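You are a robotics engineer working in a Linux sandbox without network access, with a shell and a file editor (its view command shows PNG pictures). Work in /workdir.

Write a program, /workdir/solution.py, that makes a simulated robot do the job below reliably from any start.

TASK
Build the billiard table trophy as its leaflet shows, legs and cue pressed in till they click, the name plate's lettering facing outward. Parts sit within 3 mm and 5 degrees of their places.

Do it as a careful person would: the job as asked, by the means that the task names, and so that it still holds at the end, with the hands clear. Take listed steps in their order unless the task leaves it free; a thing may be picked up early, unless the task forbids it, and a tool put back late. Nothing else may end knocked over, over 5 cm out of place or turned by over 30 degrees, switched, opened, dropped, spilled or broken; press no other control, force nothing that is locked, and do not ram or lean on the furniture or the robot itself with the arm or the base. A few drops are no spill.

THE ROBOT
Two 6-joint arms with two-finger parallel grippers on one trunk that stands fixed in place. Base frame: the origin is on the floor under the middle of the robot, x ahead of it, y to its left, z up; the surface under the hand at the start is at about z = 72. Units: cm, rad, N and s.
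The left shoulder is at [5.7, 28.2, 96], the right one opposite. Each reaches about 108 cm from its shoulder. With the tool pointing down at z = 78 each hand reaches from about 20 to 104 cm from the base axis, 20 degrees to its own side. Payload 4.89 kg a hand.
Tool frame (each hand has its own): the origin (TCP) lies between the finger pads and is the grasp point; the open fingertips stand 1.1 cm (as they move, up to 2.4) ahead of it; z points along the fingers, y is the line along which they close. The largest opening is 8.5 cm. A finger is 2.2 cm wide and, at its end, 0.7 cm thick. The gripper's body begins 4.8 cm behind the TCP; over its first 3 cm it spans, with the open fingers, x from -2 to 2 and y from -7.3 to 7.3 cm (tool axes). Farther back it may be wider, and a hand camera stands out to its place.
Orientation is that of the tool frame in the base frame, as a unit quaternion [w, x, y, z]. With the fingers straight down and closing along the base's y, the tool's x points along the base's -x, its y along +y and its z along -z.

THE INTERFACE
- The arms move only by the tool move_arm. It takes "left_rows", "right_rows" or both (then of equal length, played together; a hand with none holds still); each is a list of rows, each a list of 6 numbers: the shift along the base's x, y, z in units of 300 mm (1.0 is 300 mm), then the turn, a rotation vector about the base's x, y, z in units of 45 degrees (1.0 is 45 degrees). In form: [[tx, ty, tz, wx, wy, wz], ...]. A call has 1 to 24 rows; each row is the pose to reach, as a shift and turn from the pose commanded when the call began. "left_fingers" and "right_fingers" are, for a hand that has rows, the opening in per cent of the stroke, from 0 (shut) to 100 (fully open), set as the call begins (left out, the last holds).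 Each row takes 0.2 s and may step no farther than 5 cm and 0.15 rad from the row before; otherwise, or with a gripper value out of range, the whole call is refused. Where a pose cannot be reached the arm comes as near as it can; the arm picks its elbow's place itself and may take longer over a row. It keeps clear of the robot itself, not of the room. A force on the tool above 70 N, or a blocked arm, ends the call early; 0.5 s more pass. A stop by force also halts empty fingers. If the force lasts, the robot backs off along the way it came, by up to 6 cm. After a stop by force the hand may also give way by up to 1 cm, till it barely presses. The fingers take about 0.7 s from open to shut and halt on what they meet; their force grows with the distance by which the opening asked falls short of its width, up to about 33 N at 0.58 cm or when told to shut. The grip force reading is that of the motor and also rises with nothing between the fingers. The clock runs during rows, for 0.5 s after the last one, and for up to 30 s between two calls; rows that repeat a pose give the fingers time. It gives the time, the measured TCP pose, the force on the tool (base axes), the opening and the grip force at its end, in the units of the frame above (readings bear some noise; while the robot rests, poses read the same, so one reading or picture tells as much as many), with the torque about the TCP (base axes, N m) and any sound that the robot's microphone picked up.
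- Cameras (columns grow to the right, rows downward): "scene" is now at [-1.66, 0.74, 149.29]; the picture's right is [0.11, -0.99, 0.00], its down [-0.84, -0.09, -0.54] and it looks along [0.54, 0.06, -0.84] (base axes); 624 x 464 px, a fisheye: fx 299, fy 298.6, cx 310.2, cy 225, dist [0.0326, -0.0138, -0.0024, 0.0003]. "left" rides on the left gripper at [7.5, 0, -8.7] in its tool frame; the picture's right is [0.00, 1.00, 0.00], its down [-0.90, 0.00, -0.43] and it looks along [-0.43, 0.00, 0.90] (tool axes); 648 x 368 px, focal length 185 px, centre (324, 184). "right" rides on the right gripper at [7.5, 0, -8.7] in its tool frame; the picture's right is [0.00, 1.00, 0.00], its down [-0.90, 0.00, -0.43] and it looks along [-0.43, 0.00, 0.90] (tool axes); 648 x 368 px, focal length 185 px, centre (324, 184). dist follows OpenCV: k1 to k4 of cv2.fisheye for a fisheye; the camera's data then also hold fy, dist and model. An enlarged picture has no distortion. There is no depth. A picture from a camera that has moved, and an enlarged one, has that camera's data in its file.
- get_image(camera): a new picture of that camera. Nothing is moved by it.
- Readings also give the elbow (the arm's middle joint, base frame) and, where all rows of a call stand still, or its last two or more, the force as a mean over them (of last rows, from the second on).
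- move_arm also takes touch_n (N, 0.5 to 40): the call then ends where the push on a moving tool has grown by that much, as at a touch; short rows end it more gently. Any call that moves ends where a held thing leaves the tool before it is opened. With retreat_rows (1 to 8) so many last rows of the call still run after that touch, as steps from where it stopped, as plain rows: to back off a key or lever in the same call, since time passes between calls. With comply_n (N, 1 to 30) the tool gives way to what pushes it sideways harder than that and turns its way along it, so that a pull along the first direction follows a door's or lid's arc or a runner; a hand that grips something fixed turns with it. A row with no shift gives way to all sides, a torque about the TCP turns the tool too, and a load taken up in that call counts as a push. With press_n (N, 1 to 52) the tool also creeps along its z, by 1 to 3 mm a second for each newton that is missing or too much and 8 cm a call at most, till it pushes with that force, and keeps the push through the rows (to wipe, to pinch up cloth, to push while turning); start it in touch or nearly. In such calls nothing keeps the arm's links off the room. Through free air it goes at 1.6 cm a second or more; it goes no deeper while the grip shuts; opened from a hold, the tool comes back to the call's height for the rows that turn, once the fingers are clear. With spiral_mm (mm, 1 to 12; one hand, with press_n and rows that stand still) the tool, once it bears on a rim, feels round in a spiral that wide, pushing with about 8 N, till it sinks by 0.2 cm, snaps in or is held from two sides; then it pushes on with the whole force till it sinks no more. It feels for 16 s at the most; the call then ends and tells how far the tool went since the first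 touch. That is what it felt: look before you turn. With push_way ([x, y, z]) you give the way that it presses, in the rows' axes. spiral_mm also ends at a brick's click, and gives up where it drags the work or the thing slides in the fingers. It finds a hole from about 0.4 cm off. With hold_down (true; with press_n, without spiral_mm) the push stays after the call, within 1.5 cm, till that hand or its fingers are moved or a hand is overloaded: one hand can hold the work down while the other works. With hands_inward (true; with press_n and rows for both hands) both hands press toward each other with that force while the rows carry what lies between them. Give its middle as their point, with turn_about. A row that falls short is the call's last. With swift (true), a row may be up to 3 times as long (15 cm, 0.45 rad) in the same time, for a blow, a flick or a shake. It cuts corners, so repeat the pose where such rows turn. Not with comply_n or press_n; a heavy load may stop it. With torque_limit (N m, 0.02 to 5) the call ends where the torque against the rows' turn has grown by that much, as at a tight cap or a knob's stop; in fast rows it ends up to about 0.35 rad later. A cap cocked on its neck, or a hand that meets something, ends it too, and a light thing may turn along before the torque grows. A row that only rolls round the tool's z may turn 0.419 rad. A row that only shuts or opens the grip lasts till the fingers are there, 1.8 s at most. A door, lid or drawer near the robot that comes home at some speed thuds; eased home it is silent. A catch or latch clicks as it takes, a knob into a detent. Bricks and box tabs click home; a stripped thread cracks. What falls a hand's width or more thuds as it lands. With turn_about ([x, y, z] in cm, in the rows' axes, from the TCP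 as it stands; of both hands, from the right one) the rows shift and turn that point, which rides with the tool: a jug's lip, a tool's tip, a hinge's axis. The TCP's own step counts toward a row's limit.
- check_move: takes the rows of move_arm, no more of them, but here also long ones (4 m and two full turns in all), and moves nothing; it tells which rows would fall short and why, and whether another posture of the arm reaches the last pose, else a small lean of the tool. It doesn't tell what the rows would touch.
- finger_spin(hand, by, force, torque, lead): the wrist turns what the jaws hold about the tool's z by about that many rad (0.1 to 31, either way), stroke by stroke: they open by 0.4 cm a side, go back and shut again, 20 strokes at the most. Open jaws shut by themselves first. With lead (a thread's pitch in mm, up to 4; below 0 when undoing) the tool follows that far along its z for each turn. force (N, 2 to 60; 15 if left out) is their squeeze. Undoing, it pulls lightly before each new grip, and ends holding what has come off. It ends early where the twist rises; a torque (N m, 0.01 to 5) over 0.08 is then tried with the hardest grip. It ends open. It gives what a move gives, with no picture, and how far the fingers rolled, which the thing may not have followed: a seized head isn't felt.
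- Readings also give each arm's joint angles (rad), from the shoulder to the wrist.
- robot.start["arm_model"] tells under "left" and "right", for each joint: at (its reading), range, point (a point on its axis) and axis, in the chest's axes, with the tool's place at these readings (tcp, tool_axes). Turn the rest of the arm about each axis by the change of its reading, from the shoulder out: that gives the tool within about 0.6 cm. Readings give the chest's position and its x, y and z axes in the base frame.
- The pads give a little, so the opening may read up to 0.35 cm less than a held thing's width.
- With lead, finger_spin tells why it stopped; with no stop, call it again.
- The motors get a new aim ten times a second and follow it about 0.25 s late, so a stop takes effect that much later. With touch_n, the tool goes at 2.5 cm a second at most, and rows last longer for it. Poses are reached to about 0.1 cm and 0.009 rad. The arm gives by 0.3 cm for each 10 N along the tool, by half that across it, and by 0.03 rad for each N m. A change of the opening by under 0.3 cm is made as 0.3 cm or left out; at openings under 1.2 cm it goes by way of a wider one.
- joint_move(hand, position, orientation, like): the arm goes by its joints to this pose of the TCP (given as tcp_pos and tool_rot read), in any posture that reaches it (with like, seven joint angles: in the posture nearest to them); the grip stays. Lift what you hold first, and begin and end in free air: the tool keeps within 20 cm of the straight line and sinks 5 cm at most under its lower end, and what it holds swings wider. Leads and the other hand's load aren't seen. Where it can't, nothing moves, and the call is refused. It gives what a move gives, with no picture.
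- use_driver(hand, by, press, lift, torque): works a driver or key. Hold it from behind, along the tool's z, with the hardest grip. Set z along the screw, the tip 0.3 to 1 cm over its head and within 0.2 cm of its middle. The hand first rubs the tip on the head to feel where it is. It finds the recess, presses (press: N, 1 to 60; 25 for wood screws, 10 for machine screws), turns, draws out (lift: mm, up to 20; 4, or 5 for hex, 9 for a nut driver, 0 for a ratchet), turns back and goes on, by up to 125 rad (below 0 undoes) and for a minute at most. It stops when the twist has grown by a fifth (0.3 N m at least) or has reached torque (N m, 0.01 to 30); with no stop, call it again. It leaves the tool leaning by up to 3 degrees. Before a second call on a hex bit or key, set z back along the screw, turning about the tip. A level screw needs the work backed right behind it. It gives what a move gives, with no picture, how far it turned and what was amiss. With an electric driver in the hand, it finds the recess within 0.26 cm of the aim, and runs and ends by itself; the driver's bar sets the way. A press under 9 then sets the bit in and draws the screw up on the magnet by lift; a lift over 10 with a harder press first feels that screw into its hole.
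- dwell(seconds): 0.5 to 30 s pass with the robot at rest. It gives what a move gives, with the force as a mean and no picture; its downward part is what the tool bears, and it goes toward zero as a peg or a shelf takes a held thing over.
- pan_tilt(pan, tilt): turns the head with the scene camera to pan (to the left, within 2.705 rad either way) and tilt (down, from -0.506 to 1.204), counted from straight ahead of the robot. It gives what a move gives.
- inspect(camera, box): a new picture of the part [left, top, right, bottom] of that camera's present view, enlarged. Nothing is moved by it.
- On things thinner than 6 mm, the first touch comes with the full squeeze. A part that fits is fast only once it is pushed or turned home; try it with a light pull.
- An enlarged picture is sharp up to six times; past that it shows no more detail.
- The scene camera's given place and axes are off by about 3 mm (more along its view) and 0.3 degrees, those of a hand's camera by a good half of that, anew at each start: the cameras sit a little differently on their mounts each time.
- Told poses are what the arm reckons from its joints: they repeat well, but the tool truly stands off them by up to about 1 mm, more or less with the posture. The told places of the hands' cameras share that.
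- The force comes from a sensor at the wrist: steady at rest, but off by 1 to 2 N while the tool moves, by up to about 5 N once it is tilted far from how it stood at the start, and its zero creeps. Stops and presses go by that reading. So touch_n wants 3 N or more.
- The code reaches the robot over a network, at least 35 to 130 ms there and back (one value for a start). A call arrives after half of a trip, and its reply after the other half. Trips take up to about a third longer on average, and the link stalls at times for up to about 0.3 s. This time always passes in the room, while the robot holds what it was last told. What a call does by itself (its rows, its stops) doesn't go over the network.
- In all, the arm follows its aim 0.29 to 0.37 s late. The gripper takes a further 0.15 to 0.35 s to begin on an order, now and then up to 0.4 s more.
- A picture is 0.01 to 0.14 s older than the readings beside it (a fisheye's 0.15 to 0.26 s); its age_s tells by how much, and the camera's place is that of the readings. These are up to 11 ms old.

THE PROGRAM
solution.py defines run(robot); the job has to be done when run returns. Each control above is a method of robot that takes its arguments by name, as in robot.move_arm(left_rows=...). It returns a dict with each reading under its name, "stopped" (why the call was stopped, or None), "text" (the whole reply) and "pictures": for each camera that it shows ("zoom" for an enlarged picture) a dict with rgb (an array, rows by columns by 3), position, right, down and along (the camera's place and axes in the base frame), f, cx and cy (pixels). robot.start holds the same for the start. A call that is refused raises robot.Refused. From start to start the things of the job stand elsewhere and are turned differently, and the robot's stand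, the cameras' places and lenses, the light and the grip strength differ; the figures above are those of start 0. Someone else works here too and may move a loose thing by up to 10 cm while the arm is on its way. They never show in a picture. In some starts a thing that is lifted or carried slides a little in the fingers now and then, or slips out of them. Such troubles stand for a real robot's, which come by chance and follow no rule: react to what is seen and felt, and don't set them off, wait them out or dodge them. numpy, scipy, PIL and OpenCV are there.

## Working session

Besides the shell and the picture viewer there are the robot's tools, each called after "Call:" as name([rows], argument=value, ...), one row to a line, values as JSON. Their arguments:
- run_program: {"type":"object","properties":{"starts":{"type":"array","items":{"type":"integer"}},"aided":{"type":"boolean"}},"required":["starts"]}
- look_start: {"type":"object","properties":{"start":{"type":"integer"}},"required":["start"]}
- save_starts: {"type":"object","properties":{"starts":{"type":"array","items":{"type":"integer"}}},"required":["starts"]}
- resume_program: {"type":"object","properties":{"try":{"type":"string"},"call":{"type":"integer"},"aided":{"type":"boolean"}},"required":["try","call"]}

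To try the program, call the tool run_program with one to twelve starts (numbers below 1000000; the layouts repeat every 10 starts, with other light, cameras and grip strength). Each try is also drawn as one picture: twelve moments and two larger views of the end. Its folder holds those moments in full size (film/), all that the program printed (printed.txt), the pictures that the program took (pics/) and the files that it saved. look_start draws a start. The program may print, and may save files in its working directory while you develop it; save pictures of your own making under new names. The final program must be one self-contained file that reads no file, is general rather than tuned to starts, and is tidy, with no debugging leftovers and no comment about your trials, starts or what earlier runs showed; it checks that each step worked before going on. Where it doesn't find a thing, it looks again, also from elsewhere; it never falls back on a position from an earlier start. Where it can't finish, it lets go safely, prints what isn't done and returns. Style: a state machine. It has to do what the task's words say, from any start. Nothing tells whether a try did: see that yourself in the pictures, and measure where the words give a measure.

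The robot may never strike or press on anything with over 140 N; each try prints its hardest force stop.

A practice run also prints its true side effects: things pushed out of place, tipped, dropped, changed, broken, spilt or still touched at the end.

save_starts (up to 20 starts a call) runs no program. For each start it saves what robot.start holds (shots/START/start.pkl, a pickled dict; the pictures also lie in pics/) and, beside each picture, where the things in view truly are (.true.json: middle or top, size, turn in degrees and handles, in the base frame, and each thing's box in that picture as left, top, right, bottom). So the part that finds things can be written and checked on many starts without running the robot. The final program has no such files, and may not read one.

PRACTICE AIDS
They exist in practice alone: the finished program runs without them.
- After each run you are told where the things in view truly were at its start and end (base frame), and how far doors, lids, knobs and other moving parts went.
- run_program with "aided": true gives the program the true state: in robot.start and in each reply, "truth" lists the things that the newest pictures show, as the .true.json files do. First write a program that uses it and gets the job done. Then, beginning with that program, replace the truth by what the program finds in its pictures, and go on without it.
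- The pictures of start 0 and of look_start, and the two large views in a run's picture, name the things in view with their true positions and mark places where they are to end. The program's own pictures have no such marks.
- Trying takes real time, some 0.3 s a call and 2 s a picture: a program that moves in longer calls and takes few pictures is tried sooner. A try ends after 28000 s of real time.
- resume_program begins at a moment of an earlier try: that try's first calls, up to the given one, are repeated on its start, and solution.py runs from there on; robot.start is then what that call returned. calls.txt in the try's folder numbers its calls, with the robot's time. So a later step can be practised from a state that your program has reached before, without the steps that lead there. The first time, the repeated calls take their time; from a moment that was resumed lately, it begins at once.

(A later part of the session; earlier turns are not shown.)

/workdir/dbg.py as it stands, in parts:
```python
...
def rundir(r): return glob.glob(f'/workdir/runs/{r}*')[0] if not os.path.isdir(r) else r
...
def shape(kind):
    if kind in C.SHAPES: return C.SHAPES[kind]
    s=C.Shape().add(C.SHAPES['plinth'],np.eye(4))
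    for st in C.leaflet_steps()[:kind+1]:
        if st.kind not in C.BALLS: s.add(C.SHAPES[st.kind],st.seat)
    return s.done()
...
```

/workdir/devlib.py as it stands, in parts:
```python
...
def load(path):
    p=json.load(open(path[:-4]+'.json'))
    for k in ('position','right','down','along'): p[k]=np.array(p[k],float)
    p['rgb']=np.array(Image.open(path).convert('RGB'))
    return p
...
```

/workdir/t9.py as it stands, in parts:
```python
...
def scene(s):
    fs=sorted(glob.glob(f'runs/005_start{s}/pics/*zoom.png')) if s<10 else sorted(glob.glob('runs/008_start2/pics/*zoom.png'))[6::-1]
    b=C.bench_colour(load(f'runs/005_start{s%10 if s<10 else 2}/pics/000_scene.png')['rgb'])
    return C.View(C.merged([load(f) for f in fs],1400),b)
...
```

```bash
cd /workdir; sed -n 1,30p runs/021_start24/log.txt | cut -c1-1200; echo ...; sed -n 105,130p runs/021_start24/log.txt | cut -c1-300; grep -n "slate\|ball" runs/021_start24/log.txt | head -50 | cut -c1-200
```

```text
  0   0.0 == SURVEY 
 11  10.6   doubt plate (68.70 -37.93 72.16 | -90.0 -0.0 -0.4) 0.40
 11  10.6   doubt plate (87.73 22.16 73.96 | -90.0 -0.0 90.1) 0.35
 11  10.6   doubt plate (83.95 22.15 73.96 | -90.0 0.0 -89.9) 0.34
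 11  10.6   doubt plate (75.95 -37.99 72.15 | -90.0 0.0 -0.4) 0.30
 11  10.6   doubt plate (65.70 -37.92 72.16 | -90.0 0.0 -0.4) 0.25
 11  10.6   doubt plate (70.36 51.11 72.16 | -90.0 -0.0 176.4) 0.13
 11  10.6   doubt plate (94.68 5.35 72.16 | -90.0 0.0 -178.9) 0.11
 11  10.6    plh(75 -1 73)87 hor(79 23 73)91 let(108 -2 85)57 let(108 66 85)52 scd(89 43 80)43 bar(80 43 73)94 abs(75 65 81)39 mie(91 -4 72)95 ene(91 8 72)93 ene(91 -13 72)92 bem(66 -25 74)86 bem(72 -26 74)82 lol(49 -15 73)86 lol(82 -27 73)76 shl(55 -27 73)91 shl(89 -30 73)70 nut(73 42 72)88 nut(73 49 73)86 yed(67 49 73)86 yed(67 36 73)83 nut(73 36 72)80 red(67 42 73)79 nut(92 2 72)62 leg(53 13 73)76 leg(54 3 73)75 leg(56 23 73)75 leg(95 27 73)44 whl(63 17 73)63 rel(94 17 73)86 yel(86 23 75)57 cue(90 28 80)55
 11  10.6 == CALIBRATE 
 19  56.9   drifts [ 0.   -0.   -0.02  0.02  0.01  0.01 -0.02 -0.01  0.    0.    0.   -0.01] cost 30.04
 19  56.9   camera left (-0.08 -0.04 0.07 | 0.0 -0.1 -0.0) (74.21 -0.32 72.03 | 0.0 -0.0 -88.7) [0.99 0.98 0.97 0.99]
 28  77.8   drifts [-0.01 -0.   -0.    0.01  0.01  0.   -0.    0.    0.01  0.01 -0.01 -0.01] cost 28.47
 28  77.8   camera right (0.02 0.02 0.10 | 0.1 -0.1 0.1) (74.26 -0.38 72.00 | -0.0 0.0 -88.6) [0.99 0.99 0.89 0.99]
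 28  77.8 == CHOOSE rear left leg
 28  77.8   pick left leg (55.54 25.68 74.73 | -180.0 -45.0 -90.5) cost 0.44
 28  77.8 == APPROACH 
 32  88.2   near leg (55.47 20.52 73.16 | -0.1 89.1 89.9) merit 0.72 moved [-0.05  0.05  0.08] free 0.72 [0.   0.   0.01]
 32  88.2   pick (55.47 25.74 74.81 | 180.0 -45.0 -90.0) cost 0.44 open 3.17 None
 32  88.2 == GRASP 
 37  95.0   there 0.79 1.00 [ 0.   -0.01 -0.02]
 38  96.3   down (0.03 -0.01 -0.02 | -0.3 0.0 -0.3) width 2.27 2.27 28.10 [-0.4, 0.3, 1.0]
 39  98.4 == CARRY 
 40  98.4   held 0 [0.85 0.85 0.85] (0.05 0.03 0.04 | 0.5 0.1 -0.5)
 40  98.4   place (78.35 6.68 78.71 | 179.0 44.1 165.7) drop 0 cost 0.43
 42 105.6 == ALIGN 
 43 105.6   held 0 [0.82 0.82 0.82] (0.02 -0.06 -0.03 | 0.0 0.3 0.0)
 44 105.6   work q 0.98 moved (-0.08 -0.01 0.01 | 0.0 -0.0 -0.2)
 49 111.6   aligned [-0.07 -0.03  1.73]
 49 111.6 == INSERT 
...
138 233.1 == CHECK 
141 234.7   work q 0.95 moved (0.00 -0.01 0.00 | -0.0 0.0 -0.0)
141 234.7   placed (0.01 -0.07 0.16 | -0.3 0.0 -0.0) merit 0.72 [-0.07 -0.01  0.16]
141 234.7 == PRESS 
143 242.1     push 81.18 0.00 1.19
144 243.9     push 81.16 9.90 1.19
145 245.8     HEARD snap
145 245.8     push 81.05 18.30 1.19
146 247.0   pressed True felt -0.03
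147 248.4 == CHECK 
150 250.0   work q 0.95 moved (0.03 0.00 -0.01 | 0.0 -0.1 -0.0)
150 250.0   placed (-0.03 -0.08 0.15 | -0.1 0.1 -0.0) merit 0.67 [-0.08  0.03  0.15]
150 250.0 == CHOOSE front right leg
150 250.0   pick left leg (93.32 25.38 75.05 | -171.0 -38.0 50.0) cost 7.61
150 250.0 == APPROACH 
154 256.6   near leg (96.33 30.94 73.05 | -0.9 89.1 -118.9) merit 0.17 moved [ 0.41  0.93 -0.02] free 0.24 [-0.   -0.01  0.15]
154 256.6 !! not where it was
154 256.6 == SEARCH 
165 264.2   gone yellow ball (84.97 23.72 74.90 | 0.0 0.0 0.0) 0.01
165 264.2   found leg (93.27 25.30 73.12 | 0.0 89.0 61.9) 0.83
165 264.2   found plate (84.72 22.51 72.41 | -0.3 0.2 -89.9) 0.77
165 264.2 == CHOOSE front right leg
165 264.2   pick left leg (95.38 29.95 75.19 | -171.0 -30.0 -118.1) cost 9.08
165 264.2 == APPROACH 
168 273.4   near leg (93.31 25.30 73.15 | 0.0 89.0 61.9) merit 0.79 moved [0.04 0.01 0.02] free 0.79 [-0.   -0.    0.01]
168 273.4   pick (95.42 29.96 75.22 | -171.0 -30.0 -118.1) cost 8.97 open 3.17 None
123:165 264.2   gone yellow ball (84.97 23.72 74.90 | 0.0 0.0 0.0) 0.01
209:259 418.2 == CHOOSE left slate
210:259 418.2   pick right end slate (90.24 -12.85 74.17 | -179.9 0.0 -176.4) cost 2.31
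212:262 422.5   near end slate (90.15 -12.75 72.02 | -0.4 -0.0 -86.1) merit 0.95 moved [-0.09  0.1  -0.03] free 0.95 [-0.    0.    0.01]
233:286 456.7 == CHOOSE right slate
234:286 456.7   pick left end slate (89.92 8.80 74.33 | -180.0 -12.0 -0.2) cost 3.06
236:292 470.6   near end slate (89.95 8.91 72.04 | 0.4 0.0 -90.0) merit 0.94 moved [-0.19  0.11  0.03] free 0.94 [-0.    0.    0.01]
237:292 470.6   near red ball (93.04 17.90 73.13 | 0.0 0.0 0.2) merit 0.90 moved [-0.27  0.11  0.04]
258:316 501.0 == CHOOSE middle slate
259:316 501.0   pick right middle slate (88.71 -2.93 74.39 | -179.9 0.0 -178.1) cost 4.85
261:322 515.5   near middle slate (90.22 -2.89 72.04 | 0.3 0.1 91.9) merit 0.96 moved [ 0.02 -0.01  0.06] free 0.96 [-0.   -0.    0.01]
388:469 699.3 == CHOOSE white ball
389:469 699.3   pick left white ball (62.64 17.88 74.97 | 180.0 0.0 180.0) cost 3.64
391:473 716.2   near white ball (62.56 17.90 73.09 | 0.0 -0.0 0.3) merit 0.88 moved [-0.08  0.02 -0.  ]
412:498 751.2 == CHOOSE red ball
413:498 751.2   pick left red ball (92.79 17.90 75.00 | 180.0 12.0 180.0) cost 2.31
415:501 754.9   near red ball (93.06 17.91 73.13 | 0.0 -0.0 0.2) merit 0.78 moved [ 0.02  0.01 -0.  ]
436:525 786.1 == CHOOSE yellow ball
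439:536 795.2   doubt yellow ball (71.62 48.79 73.11 | 0.0 0.0 -0.0) 0.42
440:536 795.2   doubt yellow ball (89.57 -36.02 73.10 | -0.0 -0.0 -0.0) 0.31
441:536 795.2   doubt yellow ball (70.33 35.10 73.10 | -0.0 -0.0 -0.0) 0.29
442:536 795.2   doubt yellow ball (87.98 -35.84 73.10 | -0.0 0.0 -0.0) 0.27
444:536 795.2 == CHOOSE yellow ball
446:546 800.6   doubt yellow ball (83.67 44.19 73.10 | -0.0 0.0 -0.0) 0.14
447:546 800.6   doubt yellow ball (83.68 39.75 73.10 | -0.0 0.0 0.0) 0.14
448:546 800.6   doubt yellow ball (83.18 40.31 74.50 | -0.0 0.0 -0.0) 0.13
449:546 800.6 == CHOOSE yellow ball
451:557 809.5   doubt yellow ball (100.05 -39.64 73.10 | 0.0 0.0 0.0) 0.12
452:557 809.5 == CHOOSE yellow ball
454:568 818.9 == CHOOSE yellow ball
456:579 828.3   doubt yellow ball (100.23 -39.68 73.10 | -0.0 0.0 -0.0) 0.10
457:579 828.3   doubt yellow ball (75.59 -36.35 73.10 | 0.0 0.0 -0.0) 0.10
458:579 828.3 == CHOOSE yellow ball
460:589 832.1 == CHOOSE yellow ball
462:600 843.3 == CHOOSE yellow ball
464:611 854.5 == CHOOSE yellow ball
466:622 865.5 == CHOOSE yellow ball
468:632 871.0   doubt yellow ball (89.59 4.71 73.10 | 0.0 -0.0 -0.0) 0.11
469:632 871.0 == CHOOSE yellow ball
471:642 873.3 == CHOOSE yellow ball
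473:653 882.9 == CHOOSE yellow ball
475:663 885.4   doubt yellow ball (72.86 -14.34 73.10 | -0.0 -0.0 0.0) 0.11
476:663 885.4 == CHOOSE yellow ball
478:673 888.1 == CHOOSE yellow ball
480:683 890.7 == CHOOSE yellow ball
482:693 895.5 == CHOOSE yellow ball
484:703 897.9 == CHOOSE yellow ball
486:714 907.6 == CHOOSE yellow ball
488:724 910.3 == CHOOSE yellow ball
490:734 913.6 == CHOOSE yellow ball
```

View /workdir/runs/021_start24/film.png

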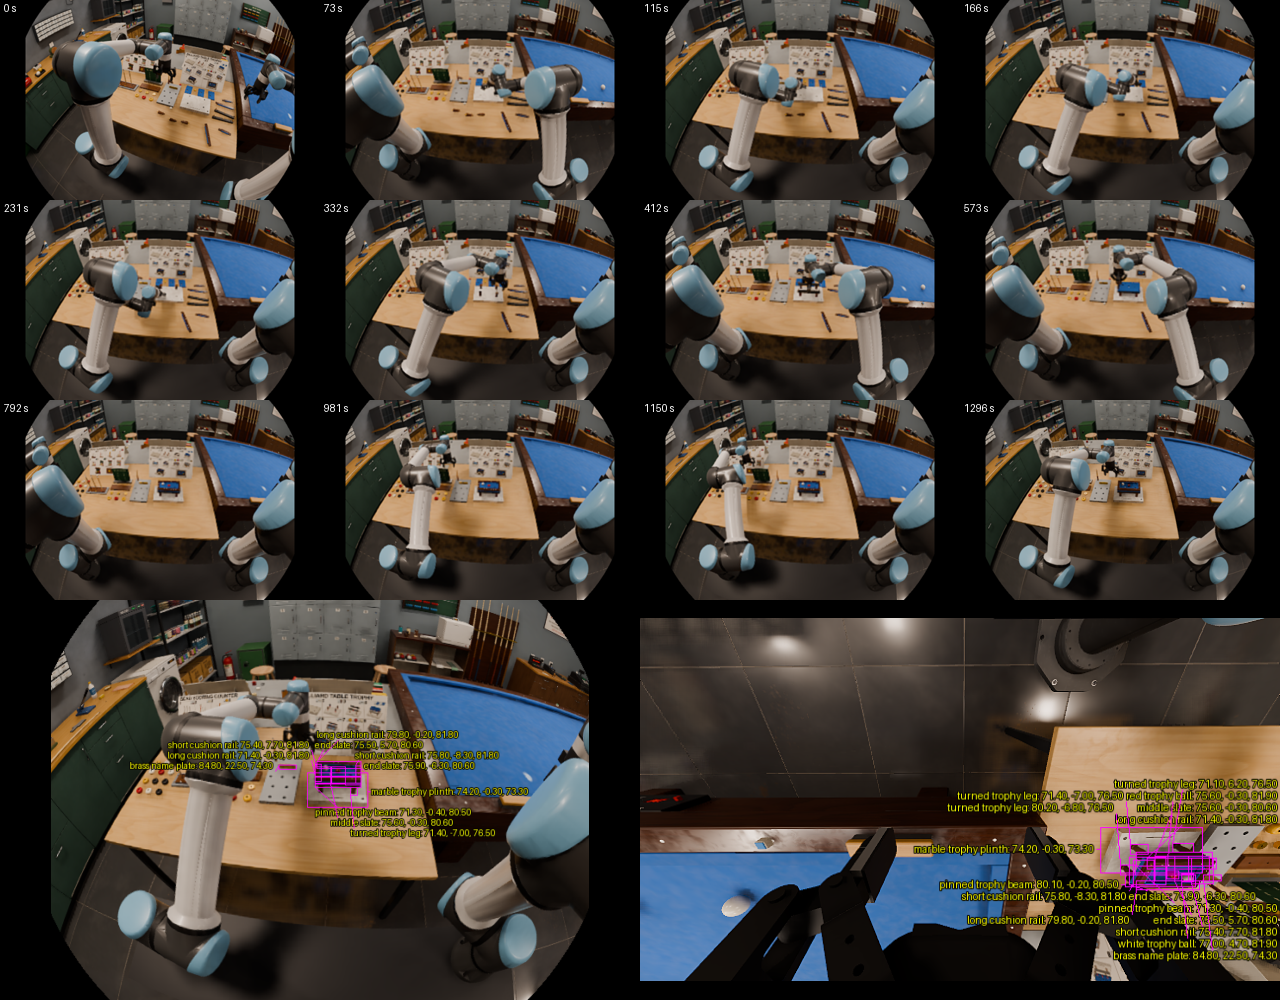

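```bash
cd /workdir; cat pv.py; python3 pv.py 021_start24 624 625 626 627 628 629 630 631 632; grep -n "gone" runs/021_start24/log.txt
```

```text
"""pv.py RUN call call ... : montage of the program's pictures -> /tmp/m.png (sN = N-th survey overview)"""
import sys
from dbg import picfile,rundir
from PIL import Image,ImageDraw
r=sys.argv[1]; ims=[]
for c in sys.argv[2:]:
    im=Image.open(picfile(r,int(c))).convert('RGB')
    if im.height>400: im=im.crop((0,100,624,468))
    ImageDraw.Draw(im).text((3,3),c,fill=(0,255,0)); ims.append(im)
cols=2; M=Image.new('RGB',(648*cols,368*((len(ims)+1)//cols)))
for k,i in enumerate(ims): M.paste(i,((k%cols)*648,(k//cols)*368))
M.save('/tmp/m.png')
123:165 264.2   gone yellow ball (84.97 23.72 74.90 | 0.0 0.0 0.0) 0.01
```

View /tmp/m.png

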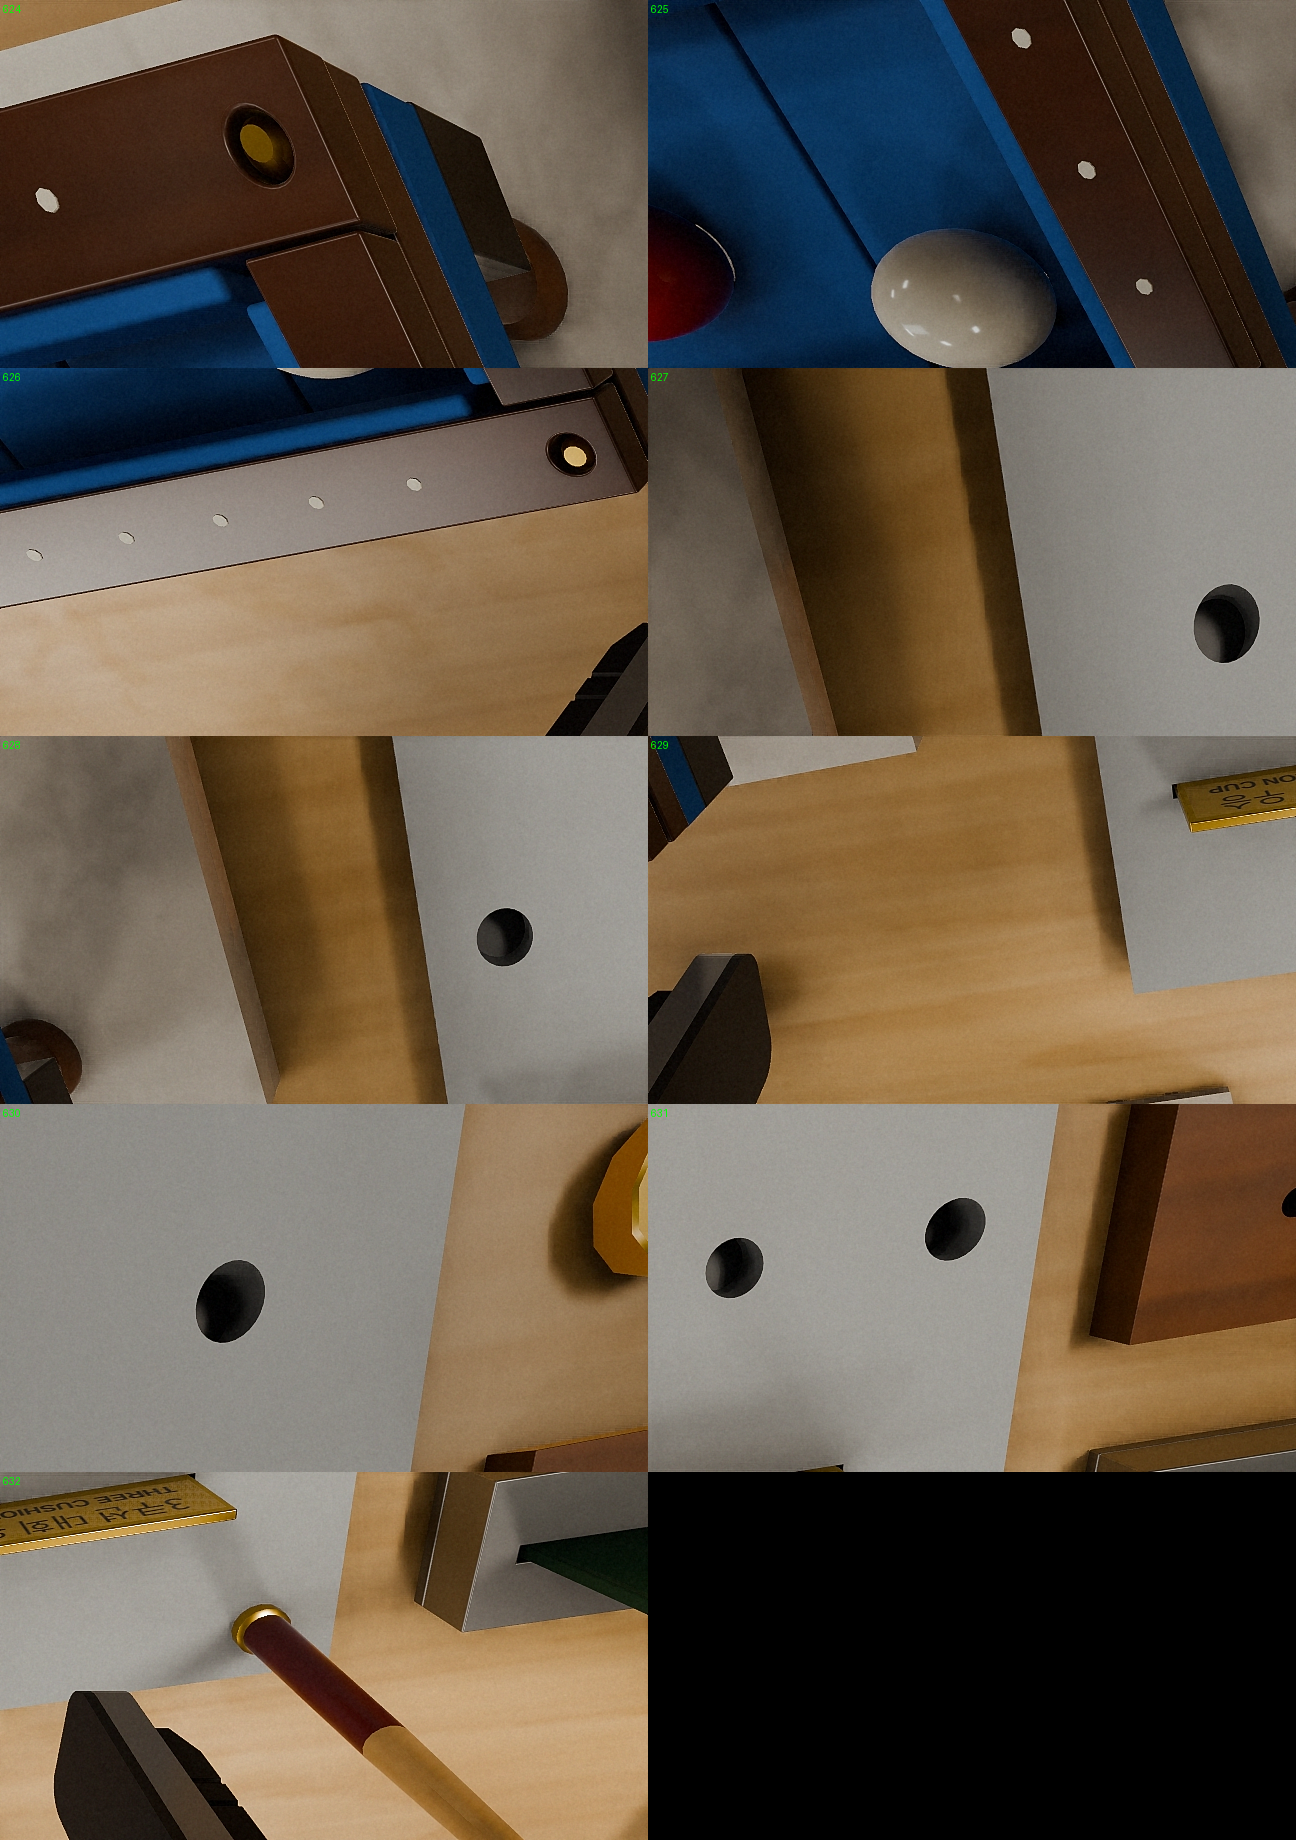

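```bash
cd /workdir; cat dbg.py | head -40; cat st.py; ls runs/021_start24/pics | head -5
```

```text
"""dbg.py RUN out idx...   draws recorded fits;  dbg.py RUN list [from to]"""
import sys,pickle,os
from devlib import *
C=core()
def rundir(r): return glob.glob(f'/workdir/runs/{r}*')[0] if not os.path.isdir(r) else r
def records(r):
    out=[]
    with open(rundir(r)+'/fits.pkl','rb') as f:
        while True:
            try: out.append(pickle.load(f))
            except EOFError: return out
def solids(d): return C.Solids(d['poses'],d['halves'],d['kinds'])
def picfile(r,call):
    d=rundir(r); ids=[int(l.split()[0]) for l in open(d+'/calls.txt') if l.split()[3]=='inspect']
    fs=sorted(glob.glob(d+'/pics/*_zoom.png'),key=lambda f:int(os.path.basename(f).split('_')[0]))
    return fs[ids.index(call)-len(ids)]
def views(r,rec):
    out=[]
    for i,cam,bench,bl in rec['views']:
        f=[picfile(r,i)]
        v=C.View(load(f[0]),bench,blockers=solids(bl)); v.camera=cam; out.append(v)
    return out
def shape(kind):
    if kind in C.SHAPES: return C.SHAPES[kind]
    s=C.Shape().add(C.SHAPES['plinth'],np.eye(4))
    for st in C.leaflet_steps()[:kind+1]:
        if st.kind not in C.BALLS: s.add(C.SHAPES[st.kind],st.seat)
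    return s.done()
def survey(r,first=None):
    d=rundir(r); L=[l.split() for l in open(d+'/calls.txt')]
    k=[i for i,l in enumerate(L) if l[3]=='pan_tilt'][first or 0]
    ids=[]
    for l in L[k+2:]:
        if l[3]!='inspect': break
        ids.append(int(l[0]))
    return C.View(C.merged([load(picfile(r,i)) for i in ids],1400),C.bench_colour(load(d+'/pics/000_scene.png')['rgb']))
if __name__=='__main__':
    r=sys.argv[1]; R=records(r)
    if sys.argv[2]=='list':
        a,b=map(int,sys.argv[3:5])
"""offline Builder from a dumped state"""
import pickle,glob,types
from devlib import *
C=core()
def builder(run,call):
    d=glob.glob(f'/workdir/runs/{run}*')[0]
    S=pickle.load(open(f'{d}/state{call}.pkl','rb'))
    robot=types.SimpleNamespace(start=pickle.load(open(sorted(glob.glob('/workdir/shots/*/start.pkl'))[0],'rb')))
    B=C.Builder(robot)
    B.world.area=S['area']; B.world.things=[C.Thing(k,p,m,1.0,e) for k,p,m,e in S['things']]
    for s,i in zip(B.steps,S['parts']): s.part=None if i is None else B.world.things[i]
    return B
000_left.json
000_left.png
000_right.json
000_right.png
000_scene.json
```

```bash
cd /workdir; cat > at.py <<'E'
"""at.py RUN x y z radius [from to [max]] : crops round a point from all pictures that hold it -> /tmp/m.png"""
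import sys,json
from dbg import *
from PIL import Image,ImageDraw
r=sys.argv[1]; P=np.array(list(map(float,sys.argv[2:5]))); rad=float(sys.argv[5])
a,b=map(int,sys.argv[6:8]) if len(sys.argv)>7 else (0,9999); most=int(sys.argv[8]) if len(sys.argv)>8 else 18
d=rundir(r); ids=[int(l.split()[0]) for l in open(d+'/calls.txt') if l.split()[3]=='inspect']
fs=sorted(glob.glob(d+'/pics/*_zoom.png'),key=lambda f:int(os.path.basename(f).split('_')[0]))
out=[]
for i,f in zip(ids[::-1],fs[::-1]):
    if not a<=i<=b: continue
    p=load(f); q=np.array([p['right'],p['down'],p['along']])@(P-p['position'])
    if q[2]<2: continue
    u,v=p['cx']+p['f']*q[0]/q[2],p['cy']+p['f']*q[1]/q[2]; h,w=p['rgb'].shape[:2]
    if not(0<u<w and 0<v<h): continue
    s=p['f']*rad/q[2]
    im=Image.fromarray(p['rgb']).crop((int(u-s),int(v-s),int(u+s),int(v+s))).resize((200,200)); ImageDraw.Draw(im).text((3,3),str(i),fill=(0,255,0)); out.append(im)
out=out[::-1]; out=[out[k] for k in np.unique(np.linspace(0,len(out)-1,most).astype(int))]
M=Image.new('RGB',(1200,200*((len(out)+5)//6)))
for k,i in enumerate(out): M.paste(i,(k%6*200,k//6*200))
M.save('/tmp/m.png'); print(len(out))
E
python3 at.py 021_start24 90.8 3.2 73.1 5 0 790
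```

```text
18
```

View /tmp/m.png

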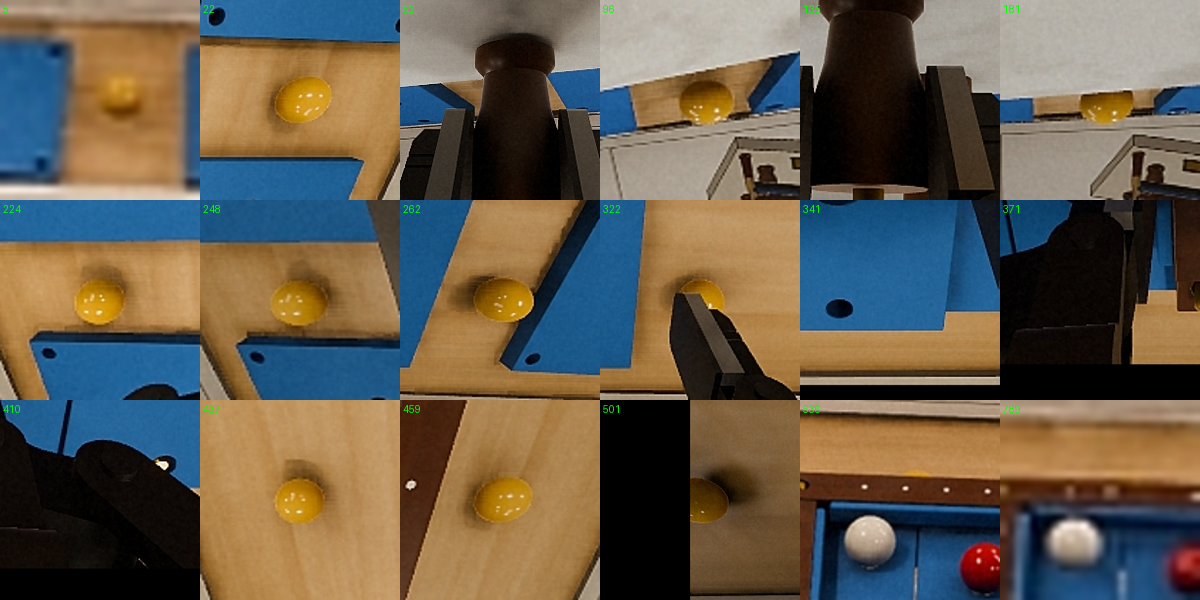

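```bash
cd /workdir; cat devlib.py | head -40; ls shots runs/021_start24; python3 - <<'E'
import glob,json,collections
for f in sorted(glob.glob('/workdir/shots/*/pics/*scene.true.json'))[:10]:
    d=json.load(open(f)); d=d if isinstance(d,list) else d.get('things',d)
    print(f.split('/')[3],dict(collections.Counter(x['name'] for x in d)))
E
grep -h "plh(" runs/02*/log.txt | sed 's/([^)]*)//g' | cut -c1-260
```

```text
import json, glob, numpy as np, cv2
from PIL import Image
def load(path):
    p=json.load(open(path[:-4]+'.json'))
    for k in ('position','right','down','along'): p[k]=np.array(p[k],float)
    p['rgb']=np.array(Image.open(path).convert('RGB'))
    return p
def proj(p,X):
    d=np.asarray(X,float)-p['position']
    z=d@p['along']
    return np.stack([p['cx']+p['f']*(d@p['right'])/z, p['cy']+p['f']*(d@p['down'])/z],-1)
def back(p,uv,z):
    uv=np.asarray(uv,float)
    r=p['along']+((uv[...,0:1]-p['cx'])/p['f'])*p['right']+((uv[...,1:2]-p['cy'])/p['f'])*p['down']
    t=(z-p['position'][2])/r[...,2:3]
    return p['position']+t*r
def ortho(pics,x0,x1,y0,y1,z,s):
    xs=np.arange(x1,x0,-1/s); ys=np.arange(y1,y0,-1/s)
    X=np.stack(list(np.meshgrid(xs,ys,indexing='ij'))+[np.full((len(xs),len(ys)),z)],-1)
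    out=np.zeros(X.shape,np.uint8)
    for p in pics:
        uv=proj(p,X).astype(np.float32); h,w=p['rgb'].shape[:2]
        m=(uv[...,0]>0)&(uv[...,0]<w-1)&(uv[...,1]>0)&(uv[...,1]<h-1)
        im=cv2.remap(p['rgb'],uv[...,0],uv[...,1],cv2.INTER_LINEAR)
        out[m]=im[m]
    return out
def plane(p,o,u,v,ur,vr,s,grid=1):
    """picture of the plane o+a*u+b*v, a in ur (to the right), b in vr (up), with tick marks"""
    a=np.arange(ur[0],ur[1],1/s); b=np.arange(vr[1],vr[0],-1/s)
    X=np.array(o,float)+a[None,:,None]*np.array(u,float)+b[:,None,None]*np.array(v,float)
    uv=proj(p,X).astype(np.float32)
    im=cv2.remap(p['rgb'],uv[...,0],uv[...,1],cv2.INTER_CUBIC)
    im=(255*(im/255.)**0.7).astype(np.uint8)
    ov=im.copy()
    for k in np.arange(np.ceil(ur[0]),ur[1],grid):
        c=int(round((k-ur[0])*s)); ov[:,min(c,ov.shape[1]-1)]=(0,255,0); cv2.putText(im,'%g'%k,(c+2,10),0,0.35,(0,0,255),1)
    for k in np.arange(np.ceil(vr[0]),vr[1],grid):
        r=int(round((vr[1]-k)*s)); ov[min(r,ov.shape[0]-1),:]=(0,255,0); cv2.putText(im,'%g'%k,(0,r-2),0,0.35,(0,0,255),1)
    return cv2.addWeighted(im,0.7,ov,0.3,0)
def uvec(a): return np.array([np.cos(np.radians(a)),np.sin(np.radians(a)),0])
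runs/021_start24:
calls.txt
film
film.png
fits.pkl
log.txt
pics
printed.txt
solution.py
start.pkl
state1002.pkl
state1012.pkl
state1022.pkl
state1032.pkl
state1042.pkl
state1053.pkl
state1063.pkl
state1074.pkl
state1085.pkl
state1096.pkl
state1106.pkl
state1117.pkl
state1128.pkl
state113.pkl
state1139.pkl
state1149.pkl
state1159.pkl
state1170.pkl
state1180.pkl
state1190.pkl
state1200.pkl
state1210.pkl
state1220.pkl
state1231.pkl
state1241.pkl
state1251.pkl
state1261.pkl
state1271.pkl
state1281.pkl
state1291.pkl
state1301.pkl
state1312.pkl
state1322.pkl
state1333.pkl
state1343.pkl
state1354.pkl
state1364.pkl
state1375.pkl
state1386.pkl
state1397.pkl
state1407.pkl
state150.pkl
state165.pkl
state203.pkl
state230.pkl
state259.pkl
state28.pkl
state286.pkl
state316.pkl
state347.pkl
state387.pkl
state416.pkl
state443.pkl
state469.pkl
state498.pkl
state525.pkl
state536.pkl
state546.pkl
state557.pkl
state568.pkl
state579.pkl
state589.pkl
state600.pkl
state611.pkl
state622.pkl
state632.pkl
state642.pkl
state653.pkl
state663.pkl
state673.pkl
state683.pkl
state693.pkl
state70.pkl
state703.pkl
state714.pkl
state724.pkl
state734.pkl
state744.pkl
state754.pkl
state764.pkl
state774.pkl
state784.pkl
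state795.pkl
state805.pkl
state816.pkl
state826.pkl
state837.pkl
state847.pkl
state858.pkl
state869.pkl
state880.pkl
state890.pkl
state900.pkl
state911.pkl
state921.pkl
state931.pkl
state941.pkl
state951.pkl
state961.pkl
state972.pkl
state982.pkl
state992.pkl

shots:
0
1
2
3
4
5
6
7
8
9
0 {'marble trophy plinth': 1, 'pinned trophy beam': 2, 'end slate': 2, 'short cushion rail': 2, 'long cushion rail': 2, 'middle slate': 1, 'white trophy ball': 1, 'red trophy ball': 1, 'yellow trophy ball': 1, 'brass name plate': 1, 'turned trophy leg': 2}
1 {'marble trophy plinth': 1, 'pinned trophy beam': 2, 'end slate': 2, 'short cushion rail': 2, 'long cushion rail': 2, 'middle slate': 1, 'white trophy ball': 1, 'red trophy ball': 1, 'yellow trophy ball': 1, 'brass name plate': 1, 'turned trophy leg': 2}
2 {'marble trophy plinth': 1, 'pinned trophy beam': 2, 'end slate': 2, 'short cushion rail': 2, 'long cushion rail': 2, 'middle slate': 1, 'white trophy ball': 1, 'red trophy ball': 1, 'brass name plate': 1, 'turned trophy leg': 3}
3 {'marble trophy plinth': 1, 'pinned trophy beam': 2, 'end slate': 2, 'short cushion rail': 2, 'long cushion rail': 2, 'middle slate': 1, 'white trophy ball': 1, 'red trophy ball': 1, 'yellow trophy ball': 1, 'brass name plate': 1, 'turned trophy leg': 2}
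4 {'marble trophy plinth': 1, 'pinned trophy beam': 2, 'end slate': 2, 'short cushion rail': 2, 'long cushion rail': 2, 'middle slate': 1, 'white trophy ball': 1, 'red trophy ball': 1, 'yellow trophy ball': 1, 'brass name plate': 1, 'turned trophy leg': 2}
5 {'marble trophy plinth': 1, 'pinned trophy beam': 2, 'end slate': 2, 'short cushion rail': 2, 'long cushion rail': 2, 'middle slate': 1, 'white trophy ball': 1, 'red trophy ball': 1, 'yellow trophy ball': 1, 'brass name plate': 1, 'turned trophy leg': 2}
6 {'marble trophy plinth': 1, 'pinned trophy beam': 2, 'end slate': 2, 'short cushion rail': 2, 'long cushion rail': 2, 'middle slate': 1, 'white trophy ball': 1, 'red trophy ball': 1, 'yellow trophy ball': 1, 'brass name plate': 1, 'turned trophy leg': 2}
7 {'marble trophy plinth': 1, 'pinned trophy beam': 2, 'end slate': 2, 'short cushion rail': 2, 'long cushion rail': 2, 'middle slate': 1, 'white trophy ball': 1, 'red trophy ball': 1, 'yellow trophy ball': 1, 'brass name plate': 1, 'turned trophy leg': 2}
8 {'marble trophy plinth': 1, 'pinned trophy beam': 2, 'end slate': 2, 'short cushion rail': 2, 'long cushion rail': 2, 'middle slate': 1, 'white trophy ball': 1, 'red trophy ball': 1, 'yellow trophy ball': 1, 'brass name plate': 1, 'turned trophy leg': 2}
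9 {'marble trophy plinth': 1, 'pinned trophy beam': 2, 'end slate': 2, 'short cushion rail': 2, 'long cushion rail': 2, 'middle slate': 1, 'white trophy ball': 1, 'red trophy ball': 1, 'yellow trophy ball': 1, 'brass name plate': 1, 'turned trophy leg': 2}
 11  10.2    plh88 hor88 let71 let55 scd42 bar94 abs35 mie93 ene93 ene88 bem95 bem82 lol89 lol73 shl96 shl84 nut86 nut85 yed85 red84 nut82 yed81 leg81 leg81 leg62 whl32 rel85 yel99 cue70 ple75
 11  10.7    plh89 hor91 let59 let54 scd42 bar93 abs46 ene98 mie98 ene77 bem90 bem89 lol87 lol84 shl89 shl86 red86 nut85 nut83 nut83 yed81 yed80 leg78 leg75 leg68 leg68 whl85 rel83 yel96 cue63 ple82
 11  11.3    plh82 hor85 let48 let37 scd43 bar94 abs43 mie97 ene94 ene92 bem84 bem83 lol85 lol68 shl88 shl72 yed90 nut87 nut86 yed81 red75 leg73 leg73 leg69 leg41 whl67 rel90 yel90 cue56 ple72
 11  10.2    plh87 hor85 let67 let36 scd33 bar95 abs37 ene98 mie97 ene97 bem92 bem89 lol80 lol60 shl83 shl82 yed92 yed88 nut85 nut84 red80 leg76 leg79 leg76 leg74 whl62 rel93 yel89 cue52 ple76
 11  11.6    plh84 hor87 let54 let52 scd43 bar93 abs40 mie97 ene85 ene81 bem88 bem84 lol76 lol74 shl86 shl73 nut87 nut86 yed84 yed84 red82 nut78 leg77 leg74 leg71 leg67 whl78 rel88 yel98 cue60 ple75
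 11  10.8    plh83 hor68 let68 let47 scd38 bar81 abs45 ene99 ene98 mie93 bem87 bem87 lol85 lol82 shl86 shl78 nut87 nut87 red85 yed83 nut83 yed81 red76 whd59 leg82 leg72 leg70 leg59 whl67 rel92 yel99 cue54 ple60
 11  11.3    plh83 hor79 let64 let42 scd40 bar75 abs40 ene96 ene92 mie84 bem91 bem86 lol90 lol90 shl84 shl78 red87 nut83 nut83 yed81 yed77 nut55 leg80 leg76 leg70 leg66 whl72 rel97 yel89 cue60 ple77
 11  11.0    plh88 hor82 let54 let33 scd41 bar96 abs42 mie98 ene96 ene88 bem93 bem84 lol72 lol71 shl87 shl84 yed87 nut87 nut86 yed86 nut85 red84 leg80 leg81 leg79 leg76 whl61 rel91 yel98 cue60 ple76
 11  11.4    plh80 hor79 let48 let33 scd39 bar87 abs34 ene93 ene87 mie85 bem94 bem77 lol83 lol76 shl96 shl73 nut88 nut84 nut84 red83 yed72 leg82 leg80 leg62 rel84 yel82 cue43 ple79
 11  10.5    plh79 hor82 let73 let52 scd44 bar91 abs44 ene98 ene94 mie86 bem89 bem88 lol89 lol87 shl89 shl81 red87 yed87 nut85 nut84 yed83 nut82 leg76 leg75 leg69 leg66 whl76 rel92 yel91 cue56 ple77
 11  11.2    plh90 hor90 let61 let59 scd42 bar94 abs38 ene93 mie92 ene64 bem91 bem87 lol85 lol70 shl72 shl68 red85 yed85 nut84 nut84 nut83 yed79 leg82 leg75 leg71 leg66 whl68 rel93 yel92 cue66 ple78
 11  12.3    plh90 hor91 let49 let40 scd34 bar94 abs39 mie96 ene95 ene77 bem92 bem92 lol89 lol84 shl92 shl85 nut85 nut85 red83 leg79 leg74 leg73 leg67 whl92 rel98 yel83 cue45 ple80
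 11  10.6    plh87 hor91 let57 let52 scd43 bar94 abs39 mie95 ene93 ene92 bem86 bem82 lol86 lol76 shl91 shl70 nut88 nut86 yed86 yed83 nut80 red79 nut62 leg76 leg75 leg75 leg44 whl63 rel86 yel57 cue55
 11  11.1    plh88 hor88 let68 let56 scd35 bar94 abs38 mie94 ene92 ene87 bem93 bem79 lol90 lol84 shl95 shl84 nut87 nut87 yed85 red85 yed82 nut82 leg80 leg78 leg66 leg65 whl61 rel83 yel92 cue64 ple77
```

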